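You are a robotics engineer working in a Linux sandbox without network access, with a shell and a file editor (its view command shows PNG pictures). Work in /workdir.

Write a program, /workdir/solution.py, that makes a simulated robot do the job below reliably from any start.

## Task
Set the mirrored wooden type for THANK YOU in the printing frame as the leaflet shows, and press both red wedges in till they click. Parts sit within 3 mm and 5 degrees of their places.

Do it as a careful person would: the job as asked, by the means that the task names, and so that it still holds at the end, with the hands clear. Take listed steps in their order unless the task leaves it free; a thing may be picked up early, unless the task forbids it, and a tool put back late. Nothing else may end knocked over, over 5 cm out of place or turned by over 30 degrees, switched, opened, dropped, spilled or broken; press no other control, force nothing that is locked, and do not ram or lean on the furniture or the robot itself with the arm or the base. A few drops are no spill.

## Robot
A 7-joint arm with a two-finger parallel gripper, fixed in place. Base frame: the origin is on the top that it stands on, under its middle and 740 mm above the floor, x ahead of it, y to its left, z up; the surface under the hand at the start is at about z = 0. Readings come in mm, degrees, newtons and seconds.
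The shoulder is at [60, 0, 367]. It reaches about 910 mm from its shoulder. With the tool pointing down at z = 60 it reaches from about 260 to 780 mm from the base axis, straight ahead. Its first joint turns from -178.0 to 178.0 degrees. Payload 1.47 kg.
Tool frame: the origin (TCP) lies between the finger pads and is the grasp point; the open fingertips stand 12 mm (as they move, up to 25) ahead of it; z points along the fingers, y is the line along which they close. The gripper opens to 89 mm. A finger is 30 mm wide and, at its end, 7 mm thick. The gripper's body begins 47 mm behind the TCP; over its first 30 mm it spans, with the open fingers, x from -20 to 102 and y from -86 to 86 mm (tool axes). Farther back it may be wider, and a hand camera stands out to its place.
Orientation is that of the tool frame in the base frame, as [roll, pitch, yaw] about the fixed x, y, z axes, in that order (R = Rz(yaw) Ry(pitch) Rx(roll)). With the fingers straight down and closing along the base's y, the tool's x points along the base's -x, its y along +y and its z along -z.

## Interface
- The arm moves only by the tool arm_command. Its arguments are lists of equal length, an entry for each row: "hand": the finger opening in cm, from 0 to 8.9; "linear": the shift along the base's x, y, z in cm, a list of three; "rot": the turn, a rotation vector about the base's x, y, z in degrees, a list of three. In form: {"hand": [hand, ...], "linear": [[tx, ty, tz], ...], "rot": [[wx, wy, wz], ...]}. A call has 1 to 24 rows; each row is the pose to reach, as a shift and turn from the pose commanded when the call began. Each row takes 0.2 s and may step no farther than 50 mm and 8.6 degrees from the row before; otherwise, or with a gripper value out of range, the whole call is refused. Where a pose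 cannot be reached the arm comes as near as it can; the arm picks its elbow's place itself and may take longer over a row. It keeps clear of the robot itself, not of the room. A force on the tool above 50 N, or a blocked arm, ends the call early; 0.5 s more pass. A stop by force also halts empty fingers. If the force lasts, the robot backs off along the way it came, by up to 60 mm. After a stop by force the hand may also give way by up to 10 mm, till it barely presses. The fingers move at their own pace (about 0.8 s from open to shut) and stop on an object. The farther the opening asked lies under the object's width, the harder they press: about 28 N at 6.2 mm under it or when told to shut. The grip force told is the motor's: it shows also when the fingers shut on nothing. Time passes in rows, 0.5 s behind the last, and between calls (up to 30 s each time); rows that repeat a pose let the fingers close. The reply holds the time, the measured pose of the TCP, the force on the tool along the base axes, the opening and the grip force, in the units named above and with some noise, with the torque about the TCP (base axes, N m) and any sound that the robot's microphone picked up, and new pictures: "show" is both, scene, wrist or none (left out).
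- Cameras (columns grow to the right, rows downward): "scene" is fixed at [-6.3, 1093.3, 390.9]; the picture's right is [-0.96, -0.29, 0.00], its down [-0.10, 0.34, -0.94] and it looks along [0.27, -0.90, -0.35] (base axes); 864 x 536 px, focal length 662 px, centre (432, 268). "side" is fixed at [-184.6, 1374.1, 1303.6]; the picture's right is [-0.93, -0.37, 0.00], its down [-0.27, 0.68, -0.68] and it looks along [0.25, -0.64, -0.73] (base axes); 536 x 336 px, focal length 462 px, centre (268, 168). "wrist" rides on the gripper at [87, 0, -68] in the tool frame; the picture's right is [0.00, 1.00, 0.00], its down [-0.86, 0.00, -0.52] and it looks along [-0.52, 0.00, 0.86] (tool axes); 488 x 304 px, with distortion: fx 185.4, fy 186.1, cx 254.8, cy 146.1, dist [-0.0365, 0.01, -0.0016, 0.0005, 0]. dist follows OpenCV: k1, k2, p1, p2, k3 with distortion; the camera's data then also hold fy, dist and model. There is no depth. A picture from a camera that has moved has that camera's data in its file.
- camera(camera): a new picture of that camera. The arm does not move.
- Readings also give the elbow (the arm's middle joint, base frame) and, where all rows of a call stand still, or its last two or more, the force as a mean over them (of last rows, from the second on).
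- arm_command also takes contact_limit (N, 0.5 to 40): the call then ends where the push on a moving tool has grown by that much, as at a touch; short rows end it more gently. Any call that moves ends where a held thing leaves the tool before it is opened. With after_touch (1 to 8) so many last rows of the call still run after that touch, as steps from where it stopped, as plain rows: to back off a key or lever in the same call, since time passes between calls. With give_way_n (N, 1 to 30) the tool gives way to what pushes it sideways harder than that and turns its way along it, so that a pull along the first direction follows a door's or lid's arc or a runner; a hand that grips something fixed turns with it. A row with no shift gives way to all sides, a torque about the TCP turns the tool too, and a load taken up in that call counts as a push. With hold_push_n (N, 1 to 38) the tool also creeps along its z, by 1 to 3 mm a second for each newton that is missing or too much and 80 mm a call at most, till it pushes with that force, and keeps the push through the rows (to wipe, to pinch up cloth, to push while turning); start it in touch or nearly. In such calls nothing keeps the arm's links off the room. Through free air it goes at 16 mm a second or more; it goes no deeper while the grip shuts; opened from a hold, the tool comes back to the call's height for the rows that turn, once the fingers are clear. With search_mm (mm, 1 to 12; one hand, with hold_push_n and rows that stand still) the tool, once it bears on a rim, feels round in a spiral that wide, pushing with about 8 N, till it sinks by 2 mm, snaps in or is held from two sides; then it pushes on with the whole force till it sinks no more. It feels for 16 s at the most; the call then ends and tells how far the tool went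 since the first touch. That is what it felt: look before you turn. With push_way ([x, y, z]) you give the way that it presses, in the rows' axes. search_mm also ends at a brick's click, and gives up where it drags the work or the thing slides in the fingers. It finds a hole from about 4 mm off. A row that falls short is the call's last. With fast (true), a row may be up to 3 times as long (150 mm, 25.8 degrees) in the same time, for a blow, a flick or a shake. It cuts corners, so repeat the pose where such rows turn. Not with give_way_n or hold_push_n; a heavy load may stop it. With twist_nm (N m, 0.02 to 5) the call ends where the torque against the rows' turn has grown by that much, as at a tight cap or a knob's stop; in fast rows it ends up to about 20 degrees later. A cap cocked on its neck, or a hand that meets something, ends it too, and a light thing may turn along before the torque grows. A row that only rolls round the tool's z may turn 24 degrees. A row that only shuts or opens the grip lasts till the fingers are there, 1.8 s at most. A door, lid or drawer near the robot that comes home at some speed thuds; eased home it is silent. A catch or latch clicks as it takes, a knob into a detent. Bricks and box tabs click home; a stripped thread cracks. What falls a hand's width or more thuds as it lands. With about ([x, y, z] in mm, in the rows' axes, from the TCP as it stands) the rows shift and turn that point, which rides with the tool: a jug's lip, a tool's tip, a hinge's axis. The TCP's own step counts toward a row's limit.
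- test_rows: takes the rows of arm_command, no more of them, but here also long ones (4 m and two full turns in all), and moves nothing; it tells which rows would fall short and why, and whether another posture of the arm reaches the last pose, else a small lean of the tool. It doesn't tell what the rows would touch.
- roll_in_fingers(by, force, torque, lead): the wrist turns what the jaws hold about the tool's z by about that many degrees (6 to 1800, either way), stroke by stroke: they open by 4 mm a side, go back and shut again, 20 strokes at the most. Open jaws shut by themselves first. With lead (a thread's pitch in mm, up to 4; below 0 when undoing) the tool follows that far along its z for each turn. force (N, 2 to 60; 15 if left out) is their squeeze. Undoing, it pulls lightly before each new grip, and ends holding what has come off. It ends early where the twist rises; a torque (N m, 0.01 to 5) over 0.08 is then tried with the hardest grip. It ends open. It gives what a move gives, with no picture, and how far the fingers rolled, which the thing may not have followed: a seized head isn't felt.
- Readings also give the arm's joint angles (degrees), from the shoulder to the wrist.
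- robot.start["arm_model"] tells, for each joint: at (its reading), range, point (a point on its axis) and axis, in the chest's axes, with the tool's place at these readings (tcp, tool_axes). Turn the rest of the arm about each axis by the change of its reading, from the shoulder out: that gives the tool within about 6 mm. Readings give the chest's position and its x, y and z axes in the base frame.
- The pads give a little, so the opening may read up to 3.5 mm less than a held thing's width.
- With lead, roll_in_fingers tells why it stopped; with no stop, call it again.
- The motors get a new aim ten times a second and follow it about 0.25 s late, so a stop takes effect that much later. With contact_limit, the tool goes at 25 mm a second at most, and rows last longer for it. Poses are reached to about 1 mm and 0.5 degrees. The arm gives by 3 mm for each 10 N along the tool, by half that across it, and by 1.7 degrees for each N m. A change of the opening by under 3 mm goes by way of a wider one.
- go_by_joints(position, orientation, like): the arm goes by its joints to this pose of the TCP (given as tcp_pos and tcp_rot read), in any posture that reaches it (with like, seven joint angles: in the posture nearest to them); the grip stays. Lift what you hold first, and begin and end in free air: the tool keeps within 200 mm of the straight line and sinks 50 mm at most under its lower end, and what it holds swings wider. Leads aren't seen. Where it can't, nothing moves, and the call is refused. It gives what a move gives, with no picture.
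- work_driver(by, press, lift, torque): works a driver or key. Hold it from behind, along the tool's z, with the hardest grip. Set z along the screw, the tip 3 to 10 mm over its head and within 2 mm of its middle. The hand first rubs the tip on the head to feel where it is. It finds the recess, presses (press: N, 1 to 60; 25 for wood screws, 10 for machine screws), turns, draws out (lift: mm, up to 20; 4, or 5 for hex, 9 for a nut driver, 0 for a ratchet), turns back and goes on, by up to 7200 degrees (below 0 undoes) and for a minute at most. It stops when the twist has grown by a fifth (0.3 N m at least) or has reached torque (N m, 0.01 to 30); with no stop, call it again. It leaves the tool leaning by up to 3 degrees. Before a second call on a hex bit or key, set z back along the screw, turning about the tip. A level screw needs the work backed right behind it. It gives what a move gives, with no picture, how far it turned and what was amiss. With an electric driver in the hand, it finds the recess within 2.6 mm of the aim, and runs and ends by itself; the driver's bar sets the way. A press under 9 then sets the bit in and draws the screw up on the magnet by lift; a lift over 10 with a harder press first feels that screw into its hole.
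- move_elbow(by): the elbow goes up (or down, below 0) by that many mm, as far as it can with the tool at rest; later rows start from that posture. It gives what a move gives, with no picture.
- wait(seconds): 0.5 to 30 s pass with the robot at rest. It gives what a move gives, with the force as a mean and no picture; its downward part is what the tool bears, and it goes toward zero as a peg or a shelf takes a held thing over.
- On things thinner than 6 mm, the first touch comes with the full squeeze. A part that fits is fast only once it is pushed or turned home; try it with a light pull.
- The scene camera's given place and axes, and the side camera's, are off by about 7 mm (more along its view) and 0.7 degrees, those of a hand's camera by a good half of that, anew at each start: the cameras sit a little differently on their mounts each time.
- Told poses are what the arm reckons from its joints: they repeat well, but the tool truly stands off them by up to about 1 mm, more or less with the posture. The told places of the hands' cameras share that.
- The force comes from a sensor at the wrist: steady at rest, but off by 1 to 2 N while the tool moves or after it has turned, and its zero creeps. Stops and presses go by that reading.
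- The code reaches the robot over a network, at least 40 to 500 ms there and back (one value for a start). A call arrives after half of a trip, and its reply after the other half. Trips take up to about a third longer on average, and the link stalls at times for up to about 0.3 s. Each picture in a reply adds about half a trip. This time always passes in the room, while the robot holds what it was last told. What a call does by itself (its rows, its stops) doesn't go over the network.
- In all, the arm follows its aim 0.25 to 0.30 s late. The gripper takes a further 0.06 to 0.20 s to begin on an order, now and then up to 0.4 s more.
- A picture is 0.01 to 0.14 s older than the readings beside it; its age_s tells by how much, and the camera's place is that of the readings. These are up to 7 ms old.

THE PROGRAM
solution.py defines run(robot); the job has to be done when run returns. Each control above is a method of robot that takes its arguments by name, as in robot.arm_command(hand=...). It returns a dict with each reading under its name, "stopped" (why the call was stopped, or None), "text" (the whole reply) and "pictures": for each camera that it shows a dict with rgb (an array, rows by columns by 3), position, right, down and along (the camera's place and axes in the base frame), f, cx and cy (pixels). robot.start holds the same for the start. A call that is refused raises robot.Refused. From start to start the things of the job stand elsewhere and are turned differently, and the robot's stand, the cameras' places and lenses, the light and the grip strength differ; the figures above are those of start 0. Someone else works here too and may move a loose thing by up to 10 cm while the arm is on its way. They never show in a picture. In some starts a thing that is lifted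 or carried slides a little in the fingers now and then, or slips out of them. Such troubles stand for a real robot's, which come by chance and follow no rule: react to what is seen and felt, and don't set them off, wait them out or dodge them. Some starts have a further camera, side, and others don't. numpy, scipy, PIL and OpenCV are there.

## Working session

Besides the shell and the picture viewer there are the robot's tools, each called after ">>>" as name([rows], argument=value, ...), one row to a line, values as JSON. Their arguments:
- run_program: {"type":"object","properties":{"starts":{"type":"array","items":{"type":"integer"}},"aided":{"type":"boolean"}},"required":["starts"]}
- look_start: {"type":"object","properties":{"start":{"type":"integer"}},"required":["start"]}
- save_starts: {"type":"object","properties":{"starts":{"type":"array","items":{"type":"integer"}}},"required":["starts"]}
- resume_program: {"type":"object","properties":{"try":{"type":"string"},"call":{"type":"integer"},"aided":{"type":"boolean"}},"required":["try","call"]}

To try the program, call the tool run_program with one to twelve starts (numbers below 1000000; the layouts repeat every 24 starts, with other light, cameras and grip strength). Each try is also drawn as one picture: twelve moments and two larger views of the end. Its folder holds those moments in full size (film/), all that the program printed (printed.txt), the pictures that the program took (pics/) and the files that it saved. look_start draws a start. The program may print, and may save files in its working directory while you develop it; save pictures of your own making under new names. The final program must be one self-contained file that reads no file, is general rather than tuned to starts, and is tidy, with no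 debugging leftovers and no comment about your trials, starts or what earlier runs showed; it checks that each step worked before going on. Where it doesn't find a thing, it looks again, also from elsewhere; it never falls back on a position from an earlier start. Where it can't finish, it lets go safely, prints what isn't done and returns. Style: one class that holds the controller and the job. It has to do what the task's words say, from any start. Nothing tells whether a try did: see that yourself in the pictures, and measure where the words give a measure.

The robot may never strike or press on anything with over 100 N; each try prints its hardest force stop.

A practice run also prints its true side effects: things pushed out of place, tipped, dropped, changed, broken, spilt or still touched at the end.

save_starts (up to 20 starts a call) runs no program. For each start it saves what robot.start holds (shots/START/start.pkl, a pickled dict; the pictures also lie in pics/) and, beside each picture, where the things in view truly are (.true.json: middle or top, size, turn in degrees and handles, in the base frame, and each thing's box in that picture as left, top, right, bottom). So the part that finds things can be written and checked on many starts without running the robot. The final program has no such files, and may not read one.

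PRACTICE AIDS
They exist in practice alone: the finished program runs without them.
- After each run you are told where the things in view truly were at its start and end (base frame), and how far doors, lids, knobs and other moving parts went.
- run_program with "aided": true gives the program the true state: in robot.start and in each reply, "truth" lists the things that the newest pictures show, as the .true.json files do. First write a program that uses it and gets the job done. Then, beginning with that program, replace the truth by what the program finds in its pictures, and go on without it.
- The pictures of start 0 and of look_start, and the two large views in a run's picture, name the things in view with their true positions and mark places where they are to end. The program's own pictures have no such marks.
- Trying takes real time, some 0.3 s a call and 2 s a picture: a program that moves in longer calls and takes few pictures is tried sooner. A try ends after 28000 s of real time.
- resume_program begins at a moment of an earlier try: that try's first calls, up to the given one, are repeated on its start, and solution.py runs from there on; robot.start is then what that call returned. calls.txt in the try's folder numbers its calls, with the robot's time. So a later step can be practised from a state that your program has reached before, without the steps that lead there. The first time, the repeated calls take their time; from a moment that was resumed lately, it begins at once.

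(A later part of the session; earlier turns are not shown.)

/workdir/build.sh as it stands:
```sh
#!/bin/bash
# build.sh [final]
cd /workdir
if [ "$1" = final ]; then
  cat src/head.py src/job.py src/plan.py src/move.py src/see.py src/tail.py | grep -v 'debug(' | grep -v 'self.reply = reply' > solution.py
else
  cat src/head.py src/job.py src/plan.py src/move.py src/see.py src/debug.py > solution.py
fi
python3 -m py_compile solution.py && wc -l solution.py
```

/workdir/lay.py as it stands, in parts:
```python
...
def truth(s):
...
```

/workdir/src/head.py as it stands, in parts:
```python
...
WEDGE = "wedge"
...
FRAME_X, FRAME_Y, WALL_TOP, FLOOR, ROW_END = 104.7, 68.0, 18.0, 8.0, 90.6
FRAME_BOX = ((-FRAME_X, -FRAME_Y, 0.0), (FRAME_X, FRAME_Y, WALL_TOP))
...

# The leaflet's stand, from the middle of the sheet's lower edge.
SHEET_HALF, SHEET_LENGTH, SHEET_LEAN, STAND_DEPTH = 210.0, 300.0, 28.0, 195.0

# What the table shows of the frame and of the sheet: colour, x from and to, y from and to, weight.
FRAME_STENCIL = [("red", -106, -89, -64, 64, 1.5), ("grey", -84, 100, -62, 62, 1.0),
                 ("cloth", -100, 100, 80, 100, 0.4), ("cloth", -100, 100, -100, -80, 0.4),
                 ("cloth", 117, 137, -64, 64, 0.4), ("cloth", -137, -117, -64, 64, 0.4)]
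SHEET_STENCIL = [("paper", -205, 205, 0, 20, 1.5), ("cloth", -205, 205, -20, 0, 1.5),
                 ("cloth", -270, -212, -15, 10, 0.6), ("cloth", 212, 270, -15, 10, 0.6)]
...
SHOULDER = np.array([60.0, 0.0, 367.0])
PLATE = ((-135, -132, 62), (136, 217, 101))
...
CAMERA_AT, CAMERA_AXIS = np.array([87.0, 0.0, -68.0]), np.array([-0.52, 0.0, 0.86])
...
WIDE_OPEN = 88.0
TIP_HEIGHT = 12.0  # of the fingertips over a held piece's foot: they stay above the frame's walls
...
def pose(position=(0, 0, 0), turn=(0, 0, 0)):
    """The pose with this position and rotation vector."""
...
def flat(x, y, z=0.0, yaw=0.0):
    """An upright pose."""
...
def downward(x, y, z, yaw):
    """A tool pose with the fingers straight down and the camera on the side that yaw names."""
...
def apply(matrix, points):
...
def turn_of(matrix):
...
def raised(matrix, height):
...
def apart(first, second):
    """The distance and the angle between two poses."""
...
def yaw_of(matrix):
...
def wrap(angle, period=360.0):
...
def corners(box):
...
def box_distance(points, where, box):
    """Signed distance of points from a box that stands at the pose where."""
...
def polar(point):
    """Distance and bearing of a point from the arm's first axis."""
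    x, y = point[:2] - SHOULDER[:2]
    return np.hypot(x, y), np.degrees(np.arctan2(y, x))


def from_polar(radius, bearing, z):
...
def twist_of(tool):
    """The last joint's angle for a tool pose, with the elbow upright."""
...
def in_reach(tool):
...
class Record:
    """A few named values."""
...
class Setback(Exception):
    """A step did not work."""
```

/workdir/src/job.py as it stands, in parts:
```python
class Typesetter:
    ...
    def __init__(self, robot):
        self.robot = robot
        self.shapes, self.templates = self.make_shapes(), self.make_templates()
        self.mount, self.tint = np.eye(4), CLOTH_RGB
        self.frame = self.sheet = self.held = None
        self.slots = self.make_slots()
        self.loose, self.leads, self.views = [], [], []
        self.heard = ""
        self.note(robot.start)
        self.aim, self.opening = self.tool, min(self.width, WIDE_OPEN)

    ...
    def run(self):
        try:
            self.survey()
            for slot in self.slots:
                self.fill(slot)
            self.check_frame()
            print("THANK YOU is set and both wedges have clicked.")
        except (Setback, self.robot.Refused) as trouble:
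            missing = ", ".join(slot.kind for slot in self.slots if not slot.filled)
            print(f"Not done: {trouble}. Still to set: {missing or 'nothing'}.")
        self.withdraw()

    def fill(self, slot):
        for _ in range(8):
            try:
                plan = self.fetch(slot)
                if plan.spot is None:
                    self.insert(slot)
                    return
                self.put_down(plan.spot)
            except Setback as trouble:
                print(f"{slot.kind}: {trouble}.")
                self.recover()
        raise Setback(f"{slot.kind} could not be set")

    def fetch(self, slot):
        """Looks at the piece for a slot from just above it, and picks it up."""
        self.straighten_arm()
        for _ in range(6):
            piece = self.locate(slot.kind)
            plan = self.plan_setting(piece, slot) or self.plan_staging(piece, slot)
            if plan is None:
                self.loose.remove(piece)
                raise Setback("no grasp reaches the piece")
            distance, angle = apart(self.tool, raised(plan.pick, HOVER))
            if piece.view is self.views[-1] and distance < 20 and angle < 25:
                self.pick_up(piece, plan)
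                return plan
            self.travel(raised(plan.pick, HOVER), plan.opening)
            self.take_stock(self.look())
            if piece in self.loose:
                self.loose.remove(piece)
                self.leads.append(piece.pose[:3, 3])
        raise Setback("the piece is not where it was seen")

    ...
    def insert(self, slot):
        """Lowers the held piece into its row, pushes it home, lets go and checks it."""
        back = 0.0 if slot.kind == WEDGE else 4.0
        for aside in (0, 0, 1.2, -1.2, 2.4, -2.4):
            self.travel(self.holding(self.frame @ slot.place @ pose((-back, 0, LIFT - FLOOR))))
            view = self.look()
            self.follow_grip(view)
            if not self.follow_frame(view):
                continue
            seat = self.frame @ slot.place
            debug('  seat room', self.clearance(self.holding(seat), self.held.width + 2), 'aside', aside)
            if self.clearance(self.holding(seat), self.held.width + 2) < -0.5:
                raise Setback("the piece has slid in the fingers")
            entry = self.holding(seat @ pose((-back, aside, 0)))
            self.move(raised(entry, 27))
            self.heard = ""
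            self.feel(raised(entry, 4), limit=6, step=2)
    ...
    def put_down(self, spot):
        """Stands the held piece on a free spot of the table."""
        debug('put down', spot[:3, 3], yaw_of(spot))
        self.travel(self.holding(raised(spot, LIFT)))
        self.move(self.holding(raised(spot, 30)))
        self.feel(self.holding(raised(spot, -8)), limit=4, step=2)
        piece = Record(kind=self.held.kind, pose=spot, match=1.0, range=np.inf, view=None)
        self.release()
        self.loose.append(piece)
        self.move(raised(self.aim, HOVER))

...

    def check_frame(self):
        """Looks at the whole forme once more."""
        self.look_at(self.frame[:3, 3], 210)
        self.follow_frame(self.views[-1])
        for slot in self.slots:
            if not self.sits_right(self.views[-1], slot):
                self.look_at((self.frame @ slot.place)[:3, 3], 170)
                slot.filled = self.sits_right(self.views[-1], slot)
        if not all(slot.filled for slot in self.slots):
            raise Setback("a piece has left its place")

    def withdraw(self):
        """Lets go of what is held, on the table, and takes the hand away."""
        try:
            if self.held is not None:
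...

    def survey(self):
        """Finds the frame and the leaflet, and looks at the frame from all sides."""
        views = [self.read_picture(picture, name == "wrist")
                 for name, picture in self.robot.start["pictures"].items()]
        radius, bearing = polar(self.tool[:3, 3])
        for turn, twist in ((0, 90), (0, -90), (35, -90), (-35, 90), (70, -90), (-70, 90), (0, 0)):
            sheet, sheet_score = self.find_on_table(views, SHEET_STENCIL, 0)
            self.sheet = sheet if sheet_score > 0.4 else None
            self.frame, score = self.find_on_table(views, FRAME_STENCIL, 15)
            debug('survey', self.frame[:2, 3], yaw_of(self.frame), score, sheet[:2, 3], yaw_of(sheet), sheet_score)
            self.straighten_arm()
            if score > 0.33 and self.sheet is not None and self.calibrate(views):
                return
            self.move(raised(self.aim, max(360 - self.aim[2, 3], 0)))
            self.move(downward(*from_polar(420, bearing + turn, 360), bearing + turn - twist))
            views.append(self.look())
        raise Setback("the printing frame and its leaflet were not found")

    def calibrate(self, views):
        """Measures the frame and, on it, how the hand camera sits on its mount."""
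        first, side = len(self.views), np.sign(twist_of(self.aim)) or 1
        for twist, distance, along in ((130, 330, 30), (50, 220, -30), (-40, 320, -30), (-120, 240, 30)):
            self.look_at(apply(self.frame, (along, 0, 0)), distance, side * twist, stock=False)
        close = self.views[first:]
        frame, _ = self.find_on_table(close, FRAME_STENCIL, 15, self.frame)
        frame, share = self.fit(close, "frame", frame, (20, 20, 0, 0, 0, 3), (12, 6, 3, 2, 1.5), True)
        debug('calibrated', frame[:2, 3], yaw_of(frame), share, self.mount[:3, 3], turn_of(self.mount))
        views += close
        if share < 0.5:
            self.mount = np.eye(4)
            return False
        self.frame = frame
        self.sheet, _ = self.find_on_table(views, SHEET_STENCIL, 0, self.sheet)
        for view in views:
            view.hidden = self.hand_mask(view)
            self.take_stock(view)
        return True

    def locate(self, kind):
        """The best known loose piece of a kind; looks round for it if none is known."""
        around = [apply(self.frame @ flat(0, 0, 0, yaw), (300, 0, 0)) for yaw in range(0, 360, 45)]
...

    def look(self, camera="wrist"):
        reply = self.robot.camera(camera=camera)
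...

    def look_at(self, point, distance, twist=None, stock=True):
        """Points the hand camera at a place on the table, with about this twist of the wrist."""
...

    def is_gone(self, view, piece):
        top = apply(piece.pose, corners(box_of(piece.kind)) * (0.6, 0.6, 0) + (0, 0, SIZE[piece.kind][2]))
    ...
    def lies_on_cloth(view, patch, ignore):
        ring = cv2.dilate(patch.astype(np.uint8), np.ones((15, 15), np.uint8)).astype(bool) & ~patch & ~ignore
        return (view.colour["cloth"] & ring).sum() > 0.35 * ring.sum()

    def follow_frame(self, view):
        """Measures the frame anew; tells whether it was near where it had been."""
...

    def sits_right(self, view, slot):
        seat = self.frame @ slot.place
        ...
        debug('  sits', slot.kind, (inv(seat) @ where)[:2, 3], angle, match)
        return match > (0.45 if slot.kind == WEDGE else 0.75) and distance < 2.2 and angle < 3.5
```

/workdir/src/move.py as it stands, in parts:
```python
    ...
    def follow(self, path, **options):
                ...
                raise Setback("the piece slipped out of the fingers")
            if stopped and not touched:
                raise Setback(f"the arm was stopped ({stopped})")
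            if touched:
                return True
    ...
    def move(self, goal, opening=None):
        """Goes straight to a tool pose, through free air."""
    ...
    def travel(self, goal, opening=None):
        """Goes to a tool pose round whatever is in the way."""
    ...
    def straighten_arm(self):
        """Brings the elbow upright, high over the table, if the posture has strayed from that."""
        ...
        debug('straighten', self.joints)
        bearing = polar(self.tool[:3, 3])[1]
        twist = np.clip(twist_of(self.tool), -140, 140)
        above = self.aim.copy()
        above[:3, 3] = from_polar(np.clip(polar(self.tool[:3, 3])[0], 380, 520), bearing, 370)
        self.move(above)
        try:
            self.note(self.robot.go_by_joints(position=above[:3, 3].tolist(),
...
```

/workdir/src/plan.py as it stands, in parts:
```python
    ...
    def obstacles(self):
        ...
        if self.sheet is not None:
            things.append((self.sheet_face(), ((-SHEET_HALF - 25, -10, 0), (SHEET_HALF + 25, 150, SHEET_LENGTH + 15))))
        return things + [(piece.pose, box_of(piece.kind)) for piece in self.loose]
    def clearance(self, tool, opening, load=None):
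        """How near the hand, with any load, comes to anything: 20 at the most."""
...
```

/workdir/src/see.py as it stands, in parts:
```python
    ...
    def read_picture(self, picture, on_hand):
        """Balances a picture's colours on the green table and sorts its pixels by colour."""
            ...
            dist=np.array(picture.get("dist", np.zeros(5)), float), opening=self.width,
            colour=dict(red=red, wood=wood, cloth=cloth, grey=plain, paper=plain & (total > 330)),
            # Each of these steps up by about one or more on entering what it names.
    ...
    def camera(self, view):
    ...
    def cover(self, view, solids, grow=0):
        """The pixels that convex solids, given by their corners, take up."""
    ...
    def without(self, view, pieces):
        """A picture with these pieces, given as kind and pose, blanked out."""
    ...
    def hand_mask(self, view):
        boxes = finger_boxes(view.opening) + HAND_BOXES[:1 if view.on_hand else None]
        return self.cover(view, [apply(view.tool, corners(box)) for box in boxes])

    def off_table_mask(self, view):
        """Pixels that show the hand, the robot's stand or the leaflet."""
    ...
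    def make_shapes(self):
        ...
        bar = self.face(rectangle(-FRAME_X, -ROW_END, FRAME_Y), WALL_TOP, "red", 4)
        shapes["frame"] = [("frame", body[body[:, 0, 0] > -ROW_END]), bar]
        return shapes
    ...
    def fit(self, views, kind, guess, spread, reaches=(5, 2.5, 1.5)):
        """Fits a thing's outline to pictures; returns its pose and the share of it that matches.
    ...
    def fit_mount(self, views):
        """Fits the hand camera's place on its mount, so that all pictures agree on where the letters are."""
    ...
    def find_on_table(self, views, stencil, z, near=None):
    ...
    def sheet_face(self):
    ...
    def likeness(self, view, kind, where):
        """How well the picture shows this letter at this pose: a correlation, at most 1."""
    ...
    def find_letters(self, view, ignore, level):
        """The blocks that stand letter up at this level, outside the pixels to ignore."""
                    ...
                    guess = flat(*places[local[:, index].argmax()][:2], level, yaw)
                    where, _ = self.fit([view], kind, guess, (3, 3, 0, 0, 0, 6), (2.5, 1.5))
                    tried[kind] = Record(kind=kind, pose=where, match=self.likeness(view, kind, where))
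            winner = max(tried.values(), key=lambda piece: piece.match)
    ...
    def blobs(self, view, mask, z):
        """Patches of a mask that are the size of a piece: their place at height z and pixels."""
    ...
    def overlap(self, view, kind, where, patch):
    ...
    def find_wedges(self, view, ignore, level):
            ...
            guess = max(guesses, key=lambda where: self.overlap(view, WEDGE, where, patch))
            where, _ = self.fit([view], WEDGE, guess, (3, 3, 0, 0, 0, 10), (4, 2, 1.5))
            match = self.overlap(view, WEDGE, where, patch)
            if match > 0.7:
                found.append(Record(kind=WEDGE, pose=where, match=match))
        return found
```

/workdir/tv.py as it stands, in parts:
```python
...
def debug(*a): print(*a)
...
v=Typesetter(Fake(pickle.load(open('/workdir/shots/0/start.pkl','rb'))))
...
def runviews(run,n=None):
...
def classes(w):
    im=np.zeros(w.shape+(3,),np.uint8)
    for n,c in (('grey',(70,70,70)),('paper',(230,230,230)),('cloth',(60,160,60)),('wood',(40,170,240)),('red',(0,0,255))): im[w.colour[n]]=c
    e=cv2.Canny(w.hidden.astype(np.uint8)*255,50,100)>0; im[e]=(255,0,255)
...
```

View /workdir/v/a.png

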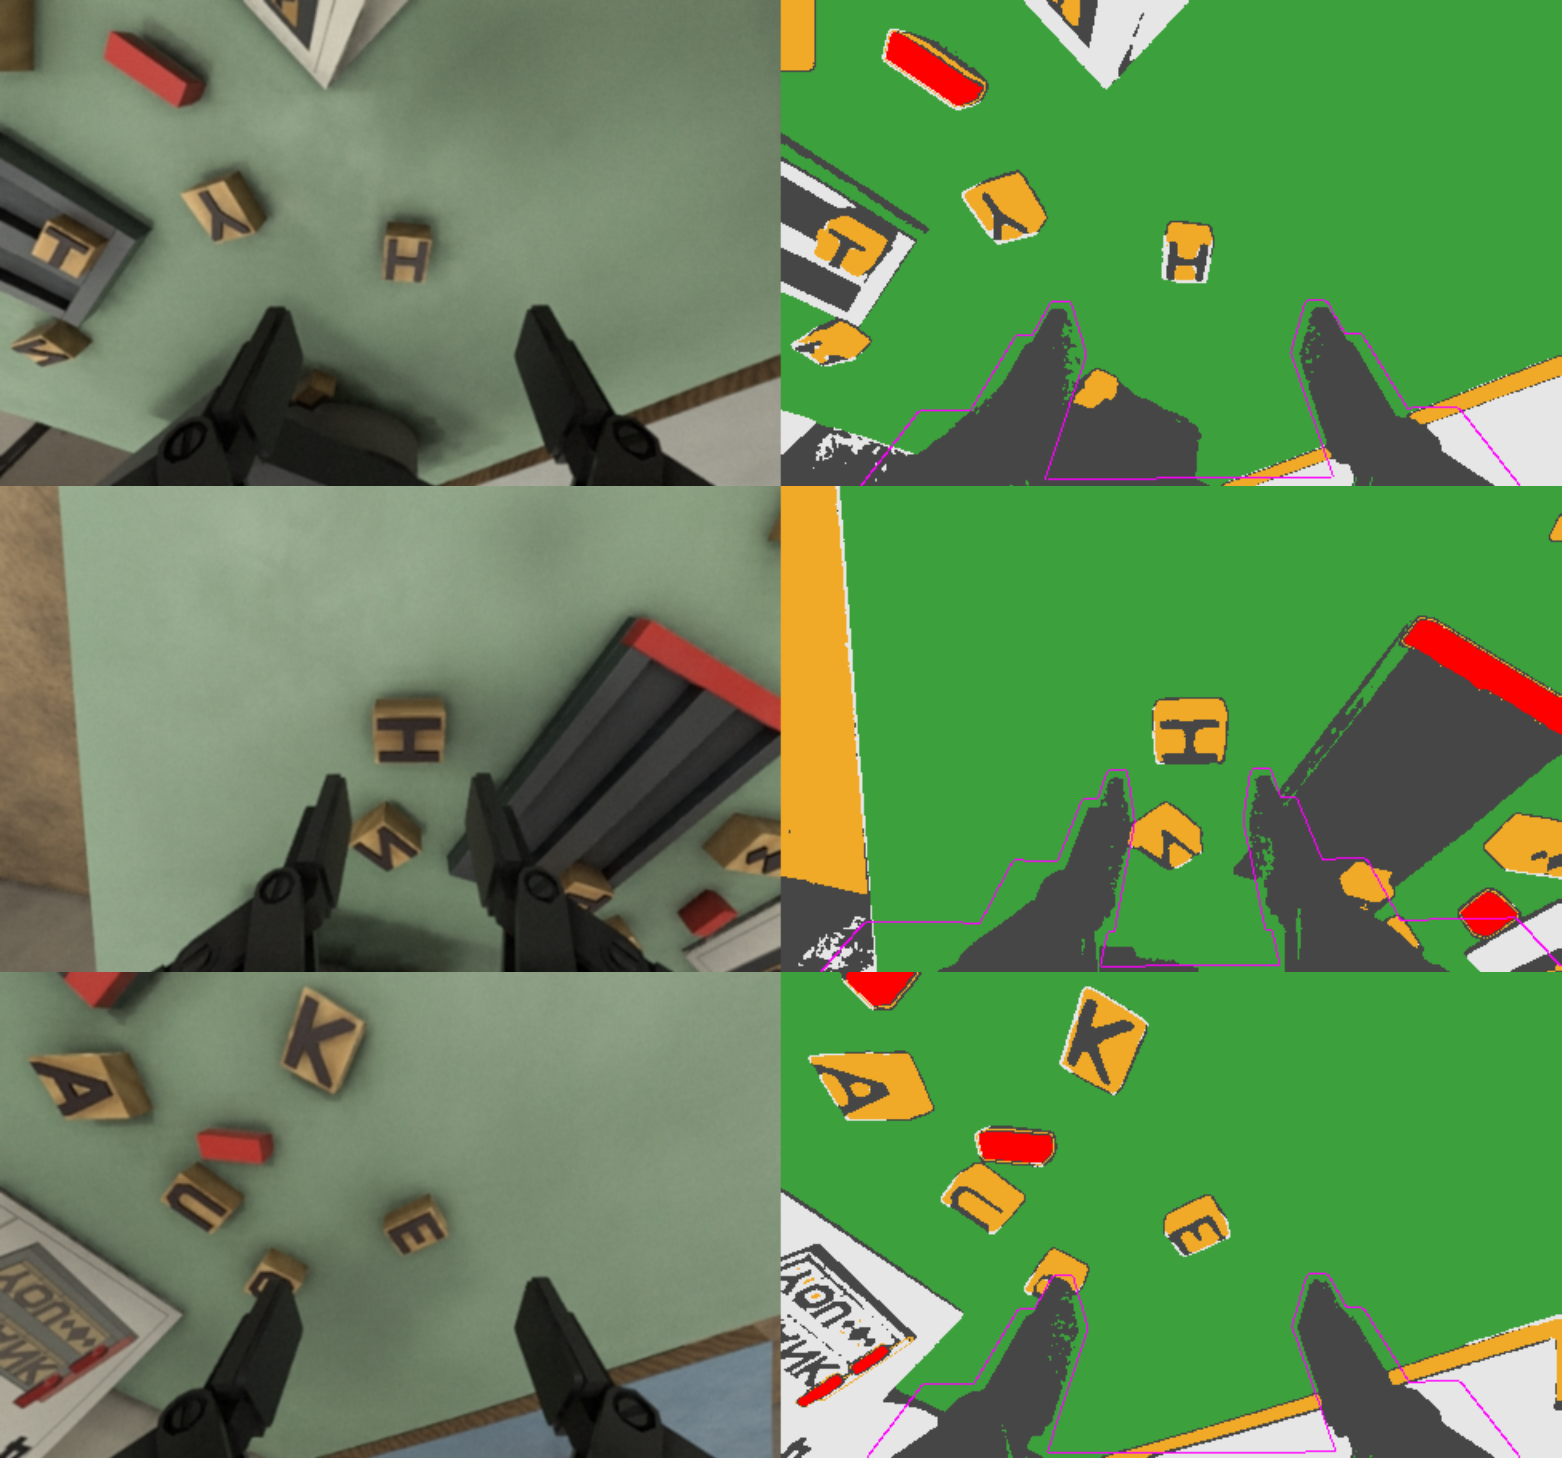

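```bash
cd /workdir; python3 - <<'E'
def sub(f,pairs):
    s=open(f).read()
    for a,b in pairs:
        assert a in s,(f,a)
        s=s.replace(a,b)
    open(f,'w').write(s)
sub('src/head.py',[('''# The leaflet's stand, from the middle of the sheet's lower edge.
SHEET_HALF, SHEET_LENGTH, SHEET_LEAN, STAND_DEPTH = 210.0, 300.0, 28.0, 195.0
''','''# The leaflet's stand, from the middle of the sheet's lower edge. Behind it comes the wall.
SHEET_HALF, SHEET_LENGTH, SHEET_LEAN = 210.0, 300.0, 28.0
SHEET_BOX = ((-SHEET_HALF - 25, -10, 0), (SHEET_HALF + 25, 150, SHEET_LENGTH + 15))
WALL_BOX = ((-2000, 180, 0), (2000, 2000, 2000))
WORK_RADIUS = 560.0  # how far from the frame pieces are looked for
''')])
sub('src/see.py',[('body[body[:, 0, 0] > -ROW_END]','body[(body[:, 0, 0] > -ROW_END) & (body[:, 0, 2] == WALL_TOP)]'),
('for box in boxes])','for box in boxes], 2)'),
('''                    where, _ = self.fit([view], kind, guess, (3, 3, 0, 0, 0, 6), (2.5, 1.5))
                    tried[kind] = Record(kind=kind, pose=where, match=self.likeness(view, kind, where))''',
'''                    where, share = self.fit([view], kind, guess, (3, 3, 0, 0, 0, 6), (2.5, 1.5))
                    tried[kind] = Record(kind=kind, pose=where, match=self.likeness(view, kind, where), share=share)'''),
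('''            where, _ = self.fit([view], WEDGE, guess, (3, 3, 0, 0, 0, 10), (4, 2, 1.5))
            match = self.overlap(view, WEDGE, where, patch)
            if match > 0.7:
                found.append(Record(kind=WEDGE, pose=where, match=match))''','''            where, share = self.fit([view], WEDGE, guess, (3, 3, 0, 0, 0, 10), (4, 2, 1.5))
            if share > 0.75 and self.overlap(view, WEDGE, where, patch) > 0.55:
                found.append(Record(kind=WEDGE, pose=where, match=share, share=share))'''),
])
sub('src/plan.py',[('''            things.append((self.sheet_face(), ((-SHEET_HALF - 25, -10, 0), (SHEET_HALF + 25, 150, SHEET_LENGTH + 15))))''',
'''            things += [(self.sheet_face(), SHEET_BOX), (self.wall, WALL_BOX)]''')])
E
cat > t8.py <<'E'
exec(open('tv.py').read())
W=runviews(8)
v.mount=np.eye(4)
for k in range(2): v.fit_mount(W[:4])
T=truth(8)
f,q=v.fit(W[:4],'frame',flat(95,430,0,-90),(20,20,0,0,0,3),(6,3,2,1.5)); print(f[:3,3],yaw_of(f),q)
for i,w in enumerate(W):
    w.hidden=v.hand_mask(w)
    print(i,*[f'{p.kind}({p.pose[0,3]:.0f},{p.pose[1,3]:.0f};{p.match:.2f},{p.share:.2f})' for p in v.find_letters(w,v.off_table_mask(w),0)+v.find_wedges(w,v.off_table_mask(w),0)])
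E
python3 t8.py
```

```text
mount [ 0.33 -5.5  -3.86  0.19 -0.    0.37] n [2, 3, 2, 3, 2, 2] rms 0.09163210781462597
mount [ 0.21 -5.46 -3.96  0.21  0.02  0.37] n [2, 3, 2, 3, 2, 2] rms 0.08896860504904916
[ 95.76 429.14   0.  ] -90.01784575906677 0.9810606060606061
0 N(-30,335;0.94,0.80) D(247,445;0.77,0.94) Y(233,291;0.79,0.93) wedge(281,361;0.90,0.90)
1 A(206,552;0.90,0.88) U(216,639;0.87,0.91) N(-30,335;0.86,0.84) T(284,518;0.85,0.96) K(76,613;0.93,0.97) wedge(162,625;0.98,0.98) wedge(281,363;0.79,0.79)
2 T(283,518;0.95,0.92) D(247,446;0.92,0.94) A(207,552;0.96,0.76) K(75,613;0.92,0.90) Y(233,291;0.80,0.91) wedge(163,625;1.00,1.00) wedge(282,363;0.98,0.98)
3 D(247,446;0.92,0.99) A(206,552;0.89,0.90) U(217,639;0.87,0.88) T(283,518;0.90,0.94)
4 T(283,517;0.94,0.93) D(246,445;0.90,0.95) U(216,638;0.85,0.88)
5 Y(233,291;0.88,0.92) N(-31,336;0.83,0.83) L(138,315;0.75,0.21) L(141,349;0.78,0.18) wedge(281,363;0.89,0.89)
6 T(130,348;0.95,0.51) Y(232,291;0.88,0.92) N(-31,336;0.86,0.81) D(247,446;0.86,0.98) wedge(281,363;0.95,0.95)
7 T(116,359;0.92,0.59) Y(231,292;0.92,0.91) H(298,178;0.92,0.82) L(99,114;0.77,0.74) L(125,111;0.77,0.41) wedge(281,363;1.00,1.00)
8 H(298,177;0.93,0.88)
9 D(247,445;0.86,1.00) N(-31,335;0.83,0.80) L(144,385;0.82,0.18) wedge(281,362;0.91,0.91)
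10 H(-53,425;0.95,0.90) N(-30,336;0.79,0.86)
11 D(247,446;0.86,1.00) N(-31,335;0.83,0.81) L(141,384;0.79,0.17) wedge(281,363;0.95,0.95)
12 H(129,381;0.92,0.42) T(130,347;0.94,0.46) D(247,446;0.89,0.99) N(-30,336;0.85,0.78) wedge(281,363;0.95,0.95)
13 H(129,381;0.91,0.55) T(130,346;0.93,0.46) D(247,446;0.89,0.99) N(-30,336;0.84,0.80) wedge(281,363;0.86,0.86)
14 H(129,379;0.93,0.63) D(247,446;0.93,1.00) T(129,346;0.92,0.51) N(-31,336;0.82,0.83) wedge(281,363;0.98,0.98)
15 E(99,743;0.91,0.94) A(206,551;0.91,0.92) K(75,612;0.95,0.90) U(216,638;0.86,0.93) wedge(162,624;1.00,1.00)
16
17 N(-28,336;0.84,0.83)
18 N(-29,337;0.80,0.83) T(-496,186;0.75,0.24) T(-466,180;0.75,0.27)
19 L(-111,-241;0.77,0.30)
20
21
22
23
24
25
26 L(-157,-245;0.73,0.22) L(-188,-244;0.79,0.10) L(-429,-158;0.74,0.31)
27 Y(229,294;0.76,0.84)
28
29 L(-200,-245;0.75,0.11)
30 wedge(282,362;0.95,0.95)
31
32 L(-209,-243;0.74,0.10)
33
34
35
36 L(522,-224;0.74,0.34)
37 L(514,-226;0.72,0.14)
38
39 L(524,-224;0.73,0.34)
40 L(513,-228;0.72,0.16)
41 L(-209,-241;0.76,0.27) T(-114,-249;0.74,0.28)
42 L(523,-228;0.74,0.33)
```

```bash
cd /workdir; cat > sub.py <<'E'
def sub(f,pairs):
    s=open(f).read()
    for a,b in pairs:
        assert a in s,(f,a)
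        s=s.replace(a,b)
    open(f,'w').write(s)
def between(f,a,b,new):
    s=open(f).read(); i=s.index(a); j=s.index(b,i+1) if b else len(s)
    open(f,'w').write(s[:i]+new+s[j:])
E
python3 - <<'E'
from sub import *
sub('src/see.py',[('''                    tried[kind] = Record(kind=kind, pose=where, match=self.likeness(view, kind, where), share=share)''',
'''                    tried[kind] = Record(kind=kind, pose=where, match=self.likeness(view, kind, where) * (share > 0.55))'''),
(', match=share, share=share',', match=share')])
sub('src/job.py',[
('self.frame = self.sheet = self.held = None','self.frame = self.sheet = self.wall = self.held = None'),
('self.loose, self.leads, self.views = [], [], []\n        self.heard = ""','self.loose, self.leads, self.searched, self.views = [], [], [], []\n        self.heard, self.knocks = "", 0'),
('''                print(f"{slot.kind}: {trouble}.")
''','''                if self.knocks > 2:
                    raise
                print(f"{slot.kind}: {trouble}.")
'''),
('''            if piece.view is self.views[-1] and distance < 20 and angle < 25:
''','''            if piece.range < CLOSE and distance < 20 and angle < 25:
'''),
('''            if piece in self.loose:
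                self.loose.remove(piece)''','''            if piece in self.loose and piece.range >= CLOSE:
                self.loose.remove(piece)'''),
('''range=np.inf, view=None)''','''range=np.inf, view=None)'''),
('''        view = self.look()
        self.follow_frame(view)
        slot.filled = self.sits_right(view, slot)
        if not slot.filled:''','''        slot.filled = self.check_slot(slot, self.look())
        if not slot.filled:'''),
('''            if not self.follow_frame(view):
''','''            if not self.follow_frame(view, (slot.kind, view.tool @ self.held.grip)):
'''),
])
between('src/job.py','    def check_frame','    def withdraw','''    def check_slot(self, slot, view):
        """Whether a slot holds its piece; if this picture leaves a doubt, others are taken."""
        for twist in (None, -70, 70):
            if twist is not None:
                view = self.look_at((self.frame @ slot.place)[:3, 3], 180, twist)
            if view is not None and self.follow_frame(view, (slot.kind, self.frame @ slot.place)):
                if self.sits_right(view, slot):
                    return True
        return False

    def check_forme(self):
        """Looks at all the pieces in the frame once more."""
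        view = self.look_at(self.frame[:3, 3], 200)
        for slot in self.slots:
            slot.filled = self.check_slot(slot, view)
        if not all(slot.filled for slot in self.slots):
            raise Setback("a piece has left its place")

''')
sub('src/job.py',[('self.check_frame()','self.check_forme()')])
between('src/job.py','    def survey','    def look(self','''    def survey(self):
        """Finds the frame and the leaflet, and looks at the frame from all sides."""
        views = [self.read_picture(picture, name == "wrist")
                 for name, picture in self.robot.start["pictures"].items()]
        x, y, _ = self.tool[:3, 3]
        for twist in (90, 0, -90, -150, 150, 0):
            sheet, sheet_score = self.find_on_table(views, SHEET_STENCIL, 0)
            frame, score = self.find_on_table(views, FRAME_STENCIL, 15)
            debug('survey', frame[:2, 3], yaw_of(frame), score, sheet[:2, 3], yaw_of(sheet), sheet_score)
            if score > 0.33 and sheet_score > 0.4:
                self.place_furniture(frame, sheet)
                self.straighten_arm()
                if self.calibrate(views):
                    return
            self.move(raised(self.aim, max(380 - self.aim[2, 3], 0)))
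            self.move(downward(x, y, 380, polar((x, y))[1] - twist))
            views.append(self.look())
        raise Setback("the printing frame and its leaflet were not found")

    def place_furniture(self, frame, sheet):
        self.frame, self.sheet = frame, sheet
        self.wall = flat(*sheet[:3, 3], yaw_of(sheet) + np.clip(wrap(yaw_of(frame) - yaw_of(sheet)), -8, 8))

    def calibrate(self, views):
        """Measures how the hand camera sits on its mount, then the frame and the pieces round it."""
        first, side = len(self.views), np.sign(twist_of(self.aim)) or 1
        stations = [(130, 330, 30), (50, 230, -30), (-40, 320, -30), (-120, 250, 30),
                    (-80, 300, 150), (0, 300, 100), (0, 300, -100), (80, 300, -150)]
        for count, (twist, distance, along) in enumerate(stations, 1):
            self.look_at(apply(self.frame, (along, 0, 0)), distance, side * twist)
            if count >= 4 and self.fit_mount(self.views[first:]) >= 6:
                break
        close = self.views[first:]
        views += close
        self.fit_mount(close)
        for view in views:
            view.hidden = self.hand_mask(view)
        frame, _ = self.find_on_table(close, FRAME_STENCIL, 15, self.frame)
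        frame, share = self.fit(close, "frame", frame, (20, 20, 0, 0, 0, 3), (12, 6, 3, 1.5))
        debug('calibrated', frame[:2, 3], yaw_of(frame), share, self.mount[:3, 3], turn_of(self.mount))
        if share < 0.5:
            return False
        self.place_furniture(frame, self.find_on_table(views, SHEET_STENCIL, 0, self.sheet)[0])
        for view in views:
            self.take_stock(view)
        return True

    def locate(self, kind):
        """The best known loose piece of a kind; looks round for it if none is known."""
        around = [apply(self.frame @ flat(0, 0, 0, yaw), (320, 0, 0)) for yaw in range(0, 360, 36)]
        around = [point for point in around if self.in_work_area(point)]
        doubtful = [piece.pose[:3, 3] for piece in self.loose if piece.range >= CLOSE]
        asked = False
        for _ in range(40):
            known = [piece for piece in self.loose if piece.kind == kind]
            if known:
                return max(known, key=lambda piece: piece.match - apart(piece.pose, self.tool)[0] / 2000)
            if not self.leads and not asked:
                asked = True
                self.take_stock(self.look("scene"))
            points = self.leads or doubtful or around
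            if not points:
                break
            point = points.pop(np.argmin([norm(point - self.tool[:3, 3]) + norm(point - self.frame[:3, 3])
                                          for point in points]))
            debug('search', kind, point, len(self.leads), len(doubtful), len(around))
            view = self.look_at(point, 320 if points is around else 220)
            self.searched.append(point)
            if view is not None:
                self.take_stock(view)
        self.searched = []
        raise Setback("the piece was not found")

    def in_work_area(self, point):
        return (norm(point - self.frame[:3, 3]) < WORK_RADIUS and polar(point)[0] < 920
                and all(box_distance(point + (0, 0, 70), where, box) > 0 for where, box in
                        ((np.eye(4), PLATE), (self.sheet_face(), SHEET_BOX), (self.wall, WALL_BOX))))

''')
between('src/job.py','    def look_at','    def is_gone','''    def look_at(self, point, distance, twist=None):
        """A picture of a place on the table, with about this twist of the wrist; None if there is no way."""
        twist = twist_of(self.aim) if twist is None else twist
        twists = sorted(range(-150, 151, 30), key=lambda other: abs(other - twist))
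        for lean, further, turn in product((0, 30), (0, 80), [twist] + twists):
            tool = flat(0, 0, 0, polar(point)[1]) @ pose(turn=(0, -lean, 0)) @ downward(0, 0, 0, -turn)
            tool[:3, 3] = (*point[:2], 0) - apply(tool, CAMERA_AT + (distance + further) * CAMERA_AXIS)
            if polar(tool[:3, 3])[0] > 230 and in_reach(tool) and self.clearance(tool, WIDE_OPEN) > 15:
                self.travel(tool, WIDE_OPEN)
                return self.look()
        return None

    def set_pieces(self):
        return [(slot.kind, self.frame @ slot.place) for slot in self.slots if slot.filled]

    def loose_pieces(self):
        return [(piece.kind, piece.pose) for piece in self.loose]

    def take_stock(self, view):
        """Brings the loose pieces, and the leads to unknown ones, up to date with a picture."""
        forme = apply(self.frame, corners(FRAME_BOX))
        ignore = (self.off_table_mask(view) | self.cover(view, [forme], 1 if view.on_hand else 12)
                  | self.without(view, self.set_pieces()).hidden)
        leads = self.leads
        if view.on_hand:
            leads += [piece.pose[:3, 3] for piece in self.loose if self.is_gone(view, piece)]
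            self.loose = [piece for piece in self.loose if not self.is_gone(view, piece)]
            for piece in self.find_letters(view, ignore, 0) + self.find_wedges(view, ignore, 0):
                piece.view, piece.range = view, apart(piece.pose, self.camera(view))[0]
                rivals = [old for old in self.loose if apart(old.pose, piece.pose)[0] < 22]
                if self.in_work_area(piece.pose[:3, 3]) and all(
                        piece.range < max(old.range, CLOSE) for old in rivals):
                    self.loose = [old for old in self.loose if old not in rivals] + [piece]
        ignore |= self.without(view, self.loose_pieces()).hidden
        for point, patch in self.blobs(view, (view.colour["wood"] | view.colour["red"]) & ~ignore, 12):
            if (self.in_work_area(point) and self.lies_on_cloth(view, patch, ignore)
                    and all(norm(point[:2] - old[:2]) > 40 for old in self.searched)):
                leads.append(point)
        known, self.leads = [piece.pose[:3, 3] for piece in self.loose], []
        for point in reversed(leads):
            if all(norm(point[:2] - other[:2]) > 30 for other in known + self.leads):
                self.leads.append(point)
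        debug('  stock', ' '.join(f'{p.kind[0]}({p.pose[0,3]:.0f},{p.pose[1,3]:.0f},{p.match:.2f})' for p in self.loose if p.view is view), len(self.loose), 'leads', [tuple(int(a) for a in p[:2]) for p in self.leads])

''')
between('src/job.py','    def follow_frame','    def sits_right','''    def follow_frame(self, view, *others):
        """Measures the frame anew, past its pieces and these others; tells whether it has stayed."""
        bare = self.without(view, self.set_pieces() + self.loose_pieces() + list(others))
        frame, share = self.fit([bare], "frame", self.frame, (2, 2, 0.7, 0, 0, 1))
        debug('  frame', (inv(self.frame) @ frame)[:3, 3], yaw_of(inv(self.frame) @ frame), share)
        if share > 0.5:
            self.frame = flat(*frame[:2, 3], 0, yaw_of(frame))
            return True
        self.move(raised(self.aim, max(220 - self.aim[2, 3], 0)))
        views = [self.look(), self.look("scene")]
        frame, _ = self.find_on_table(views, FRAME_STENCIL, 15)
        frame, share = self.fit(views[:1], "frame", frame, (20, 20, 0, 0, 0, 3), (12, 6, 3, 1.5))
        if share < 0.5:
            raise Setback("the frame is not where it was")
        self.frame = frame
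        return False

    def follow_grip(self, view):
        """Measures how the held piece sits between the fingers."""
        kind, expected = self.held.kind, view.tool @ self.held.grip
        best, best_share = None, 0.0
        slides = product((0, -4, 4), (0, -4, -8, 4), (0, -10, 10, -20, 20))
        for x, z, pitch in sorted(slides, key=lambda slide: norm(slide * np.array([1, 1, 0.4]))):
            guess = expected @ pose((x, 0, z + TIP_HEIGHT), (0, pitch, 0)) @ pose((0, 0, -TIP_HEIGHT))
            where, share = self.fit([view], kind, guess, (3, 1, 3, 0, 6, 1), (3, 2, 1.5))
            if share > best_share + 0.03:
                best, best_share = where, share
            if best_share > 0.72:
                break
        if best is not None: debug('  grip', (inv(expected) @ best)[:3, 3], turn_of(inv(expected) @ best), best_share, (x, z, pitch))
        if best_share < 0.5:
            raise Setback("the piece has slid in the fingers")
        self.held.grip = inv(view.tool) @ best

''')
sub('src/job.py',[('> 0.35 * ring.sum()','> 0.55 * ring.sum()'),('distance < 2.2 and','distance < 2.4 and')])
sub('src/head.py',[('WORK_RADIUS =','CLOSE = 270.0        # a piece seen from nearer than this is known well enough to be grasped\nWORK_RADIUS ='),
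('x, y = point[:2] - SHOULDER[:2]','x, y = np.subtract(point[:2], SHOULDER[:2])'),
('("grey", -84, 100, -62, 62, 1.0)','("forme", -84, 100, -62, 62, 1.0)')])
sub('src/see.py',[('grey=plain,','forme=plain | wood,')])
sub('tv.py',[("('grey',","('forme',")])
sub('src/move.py',[('''            if stopped and not touched:
''','''            if stopped and not touched:
                self.knocks += "reach" not in stopped
'''),
('''        bearing = polar(self.tool[:3, 3])[1]
        twist = np.clip(twist_of(self.tool), -140, 140)
        above = self.aim.copy()
        above[:3, 3] = from_polar(np.clip(polar(self.tool[:3, 3])[0], 380, 520), bearing, 370)
        self.move(above)
''','''        radius, bearing = polar(self.frame[:3, 3])
        twist = np.clip(wrap(self.joints[6]), -140, 140)
        above = downward(*from_polar(np.clip(radius, 380, 520), bearing, 370), bearing - twist)
        self.travel(above)
'''),
])
E
./build.sh
```

```text
1277 solution.py
```

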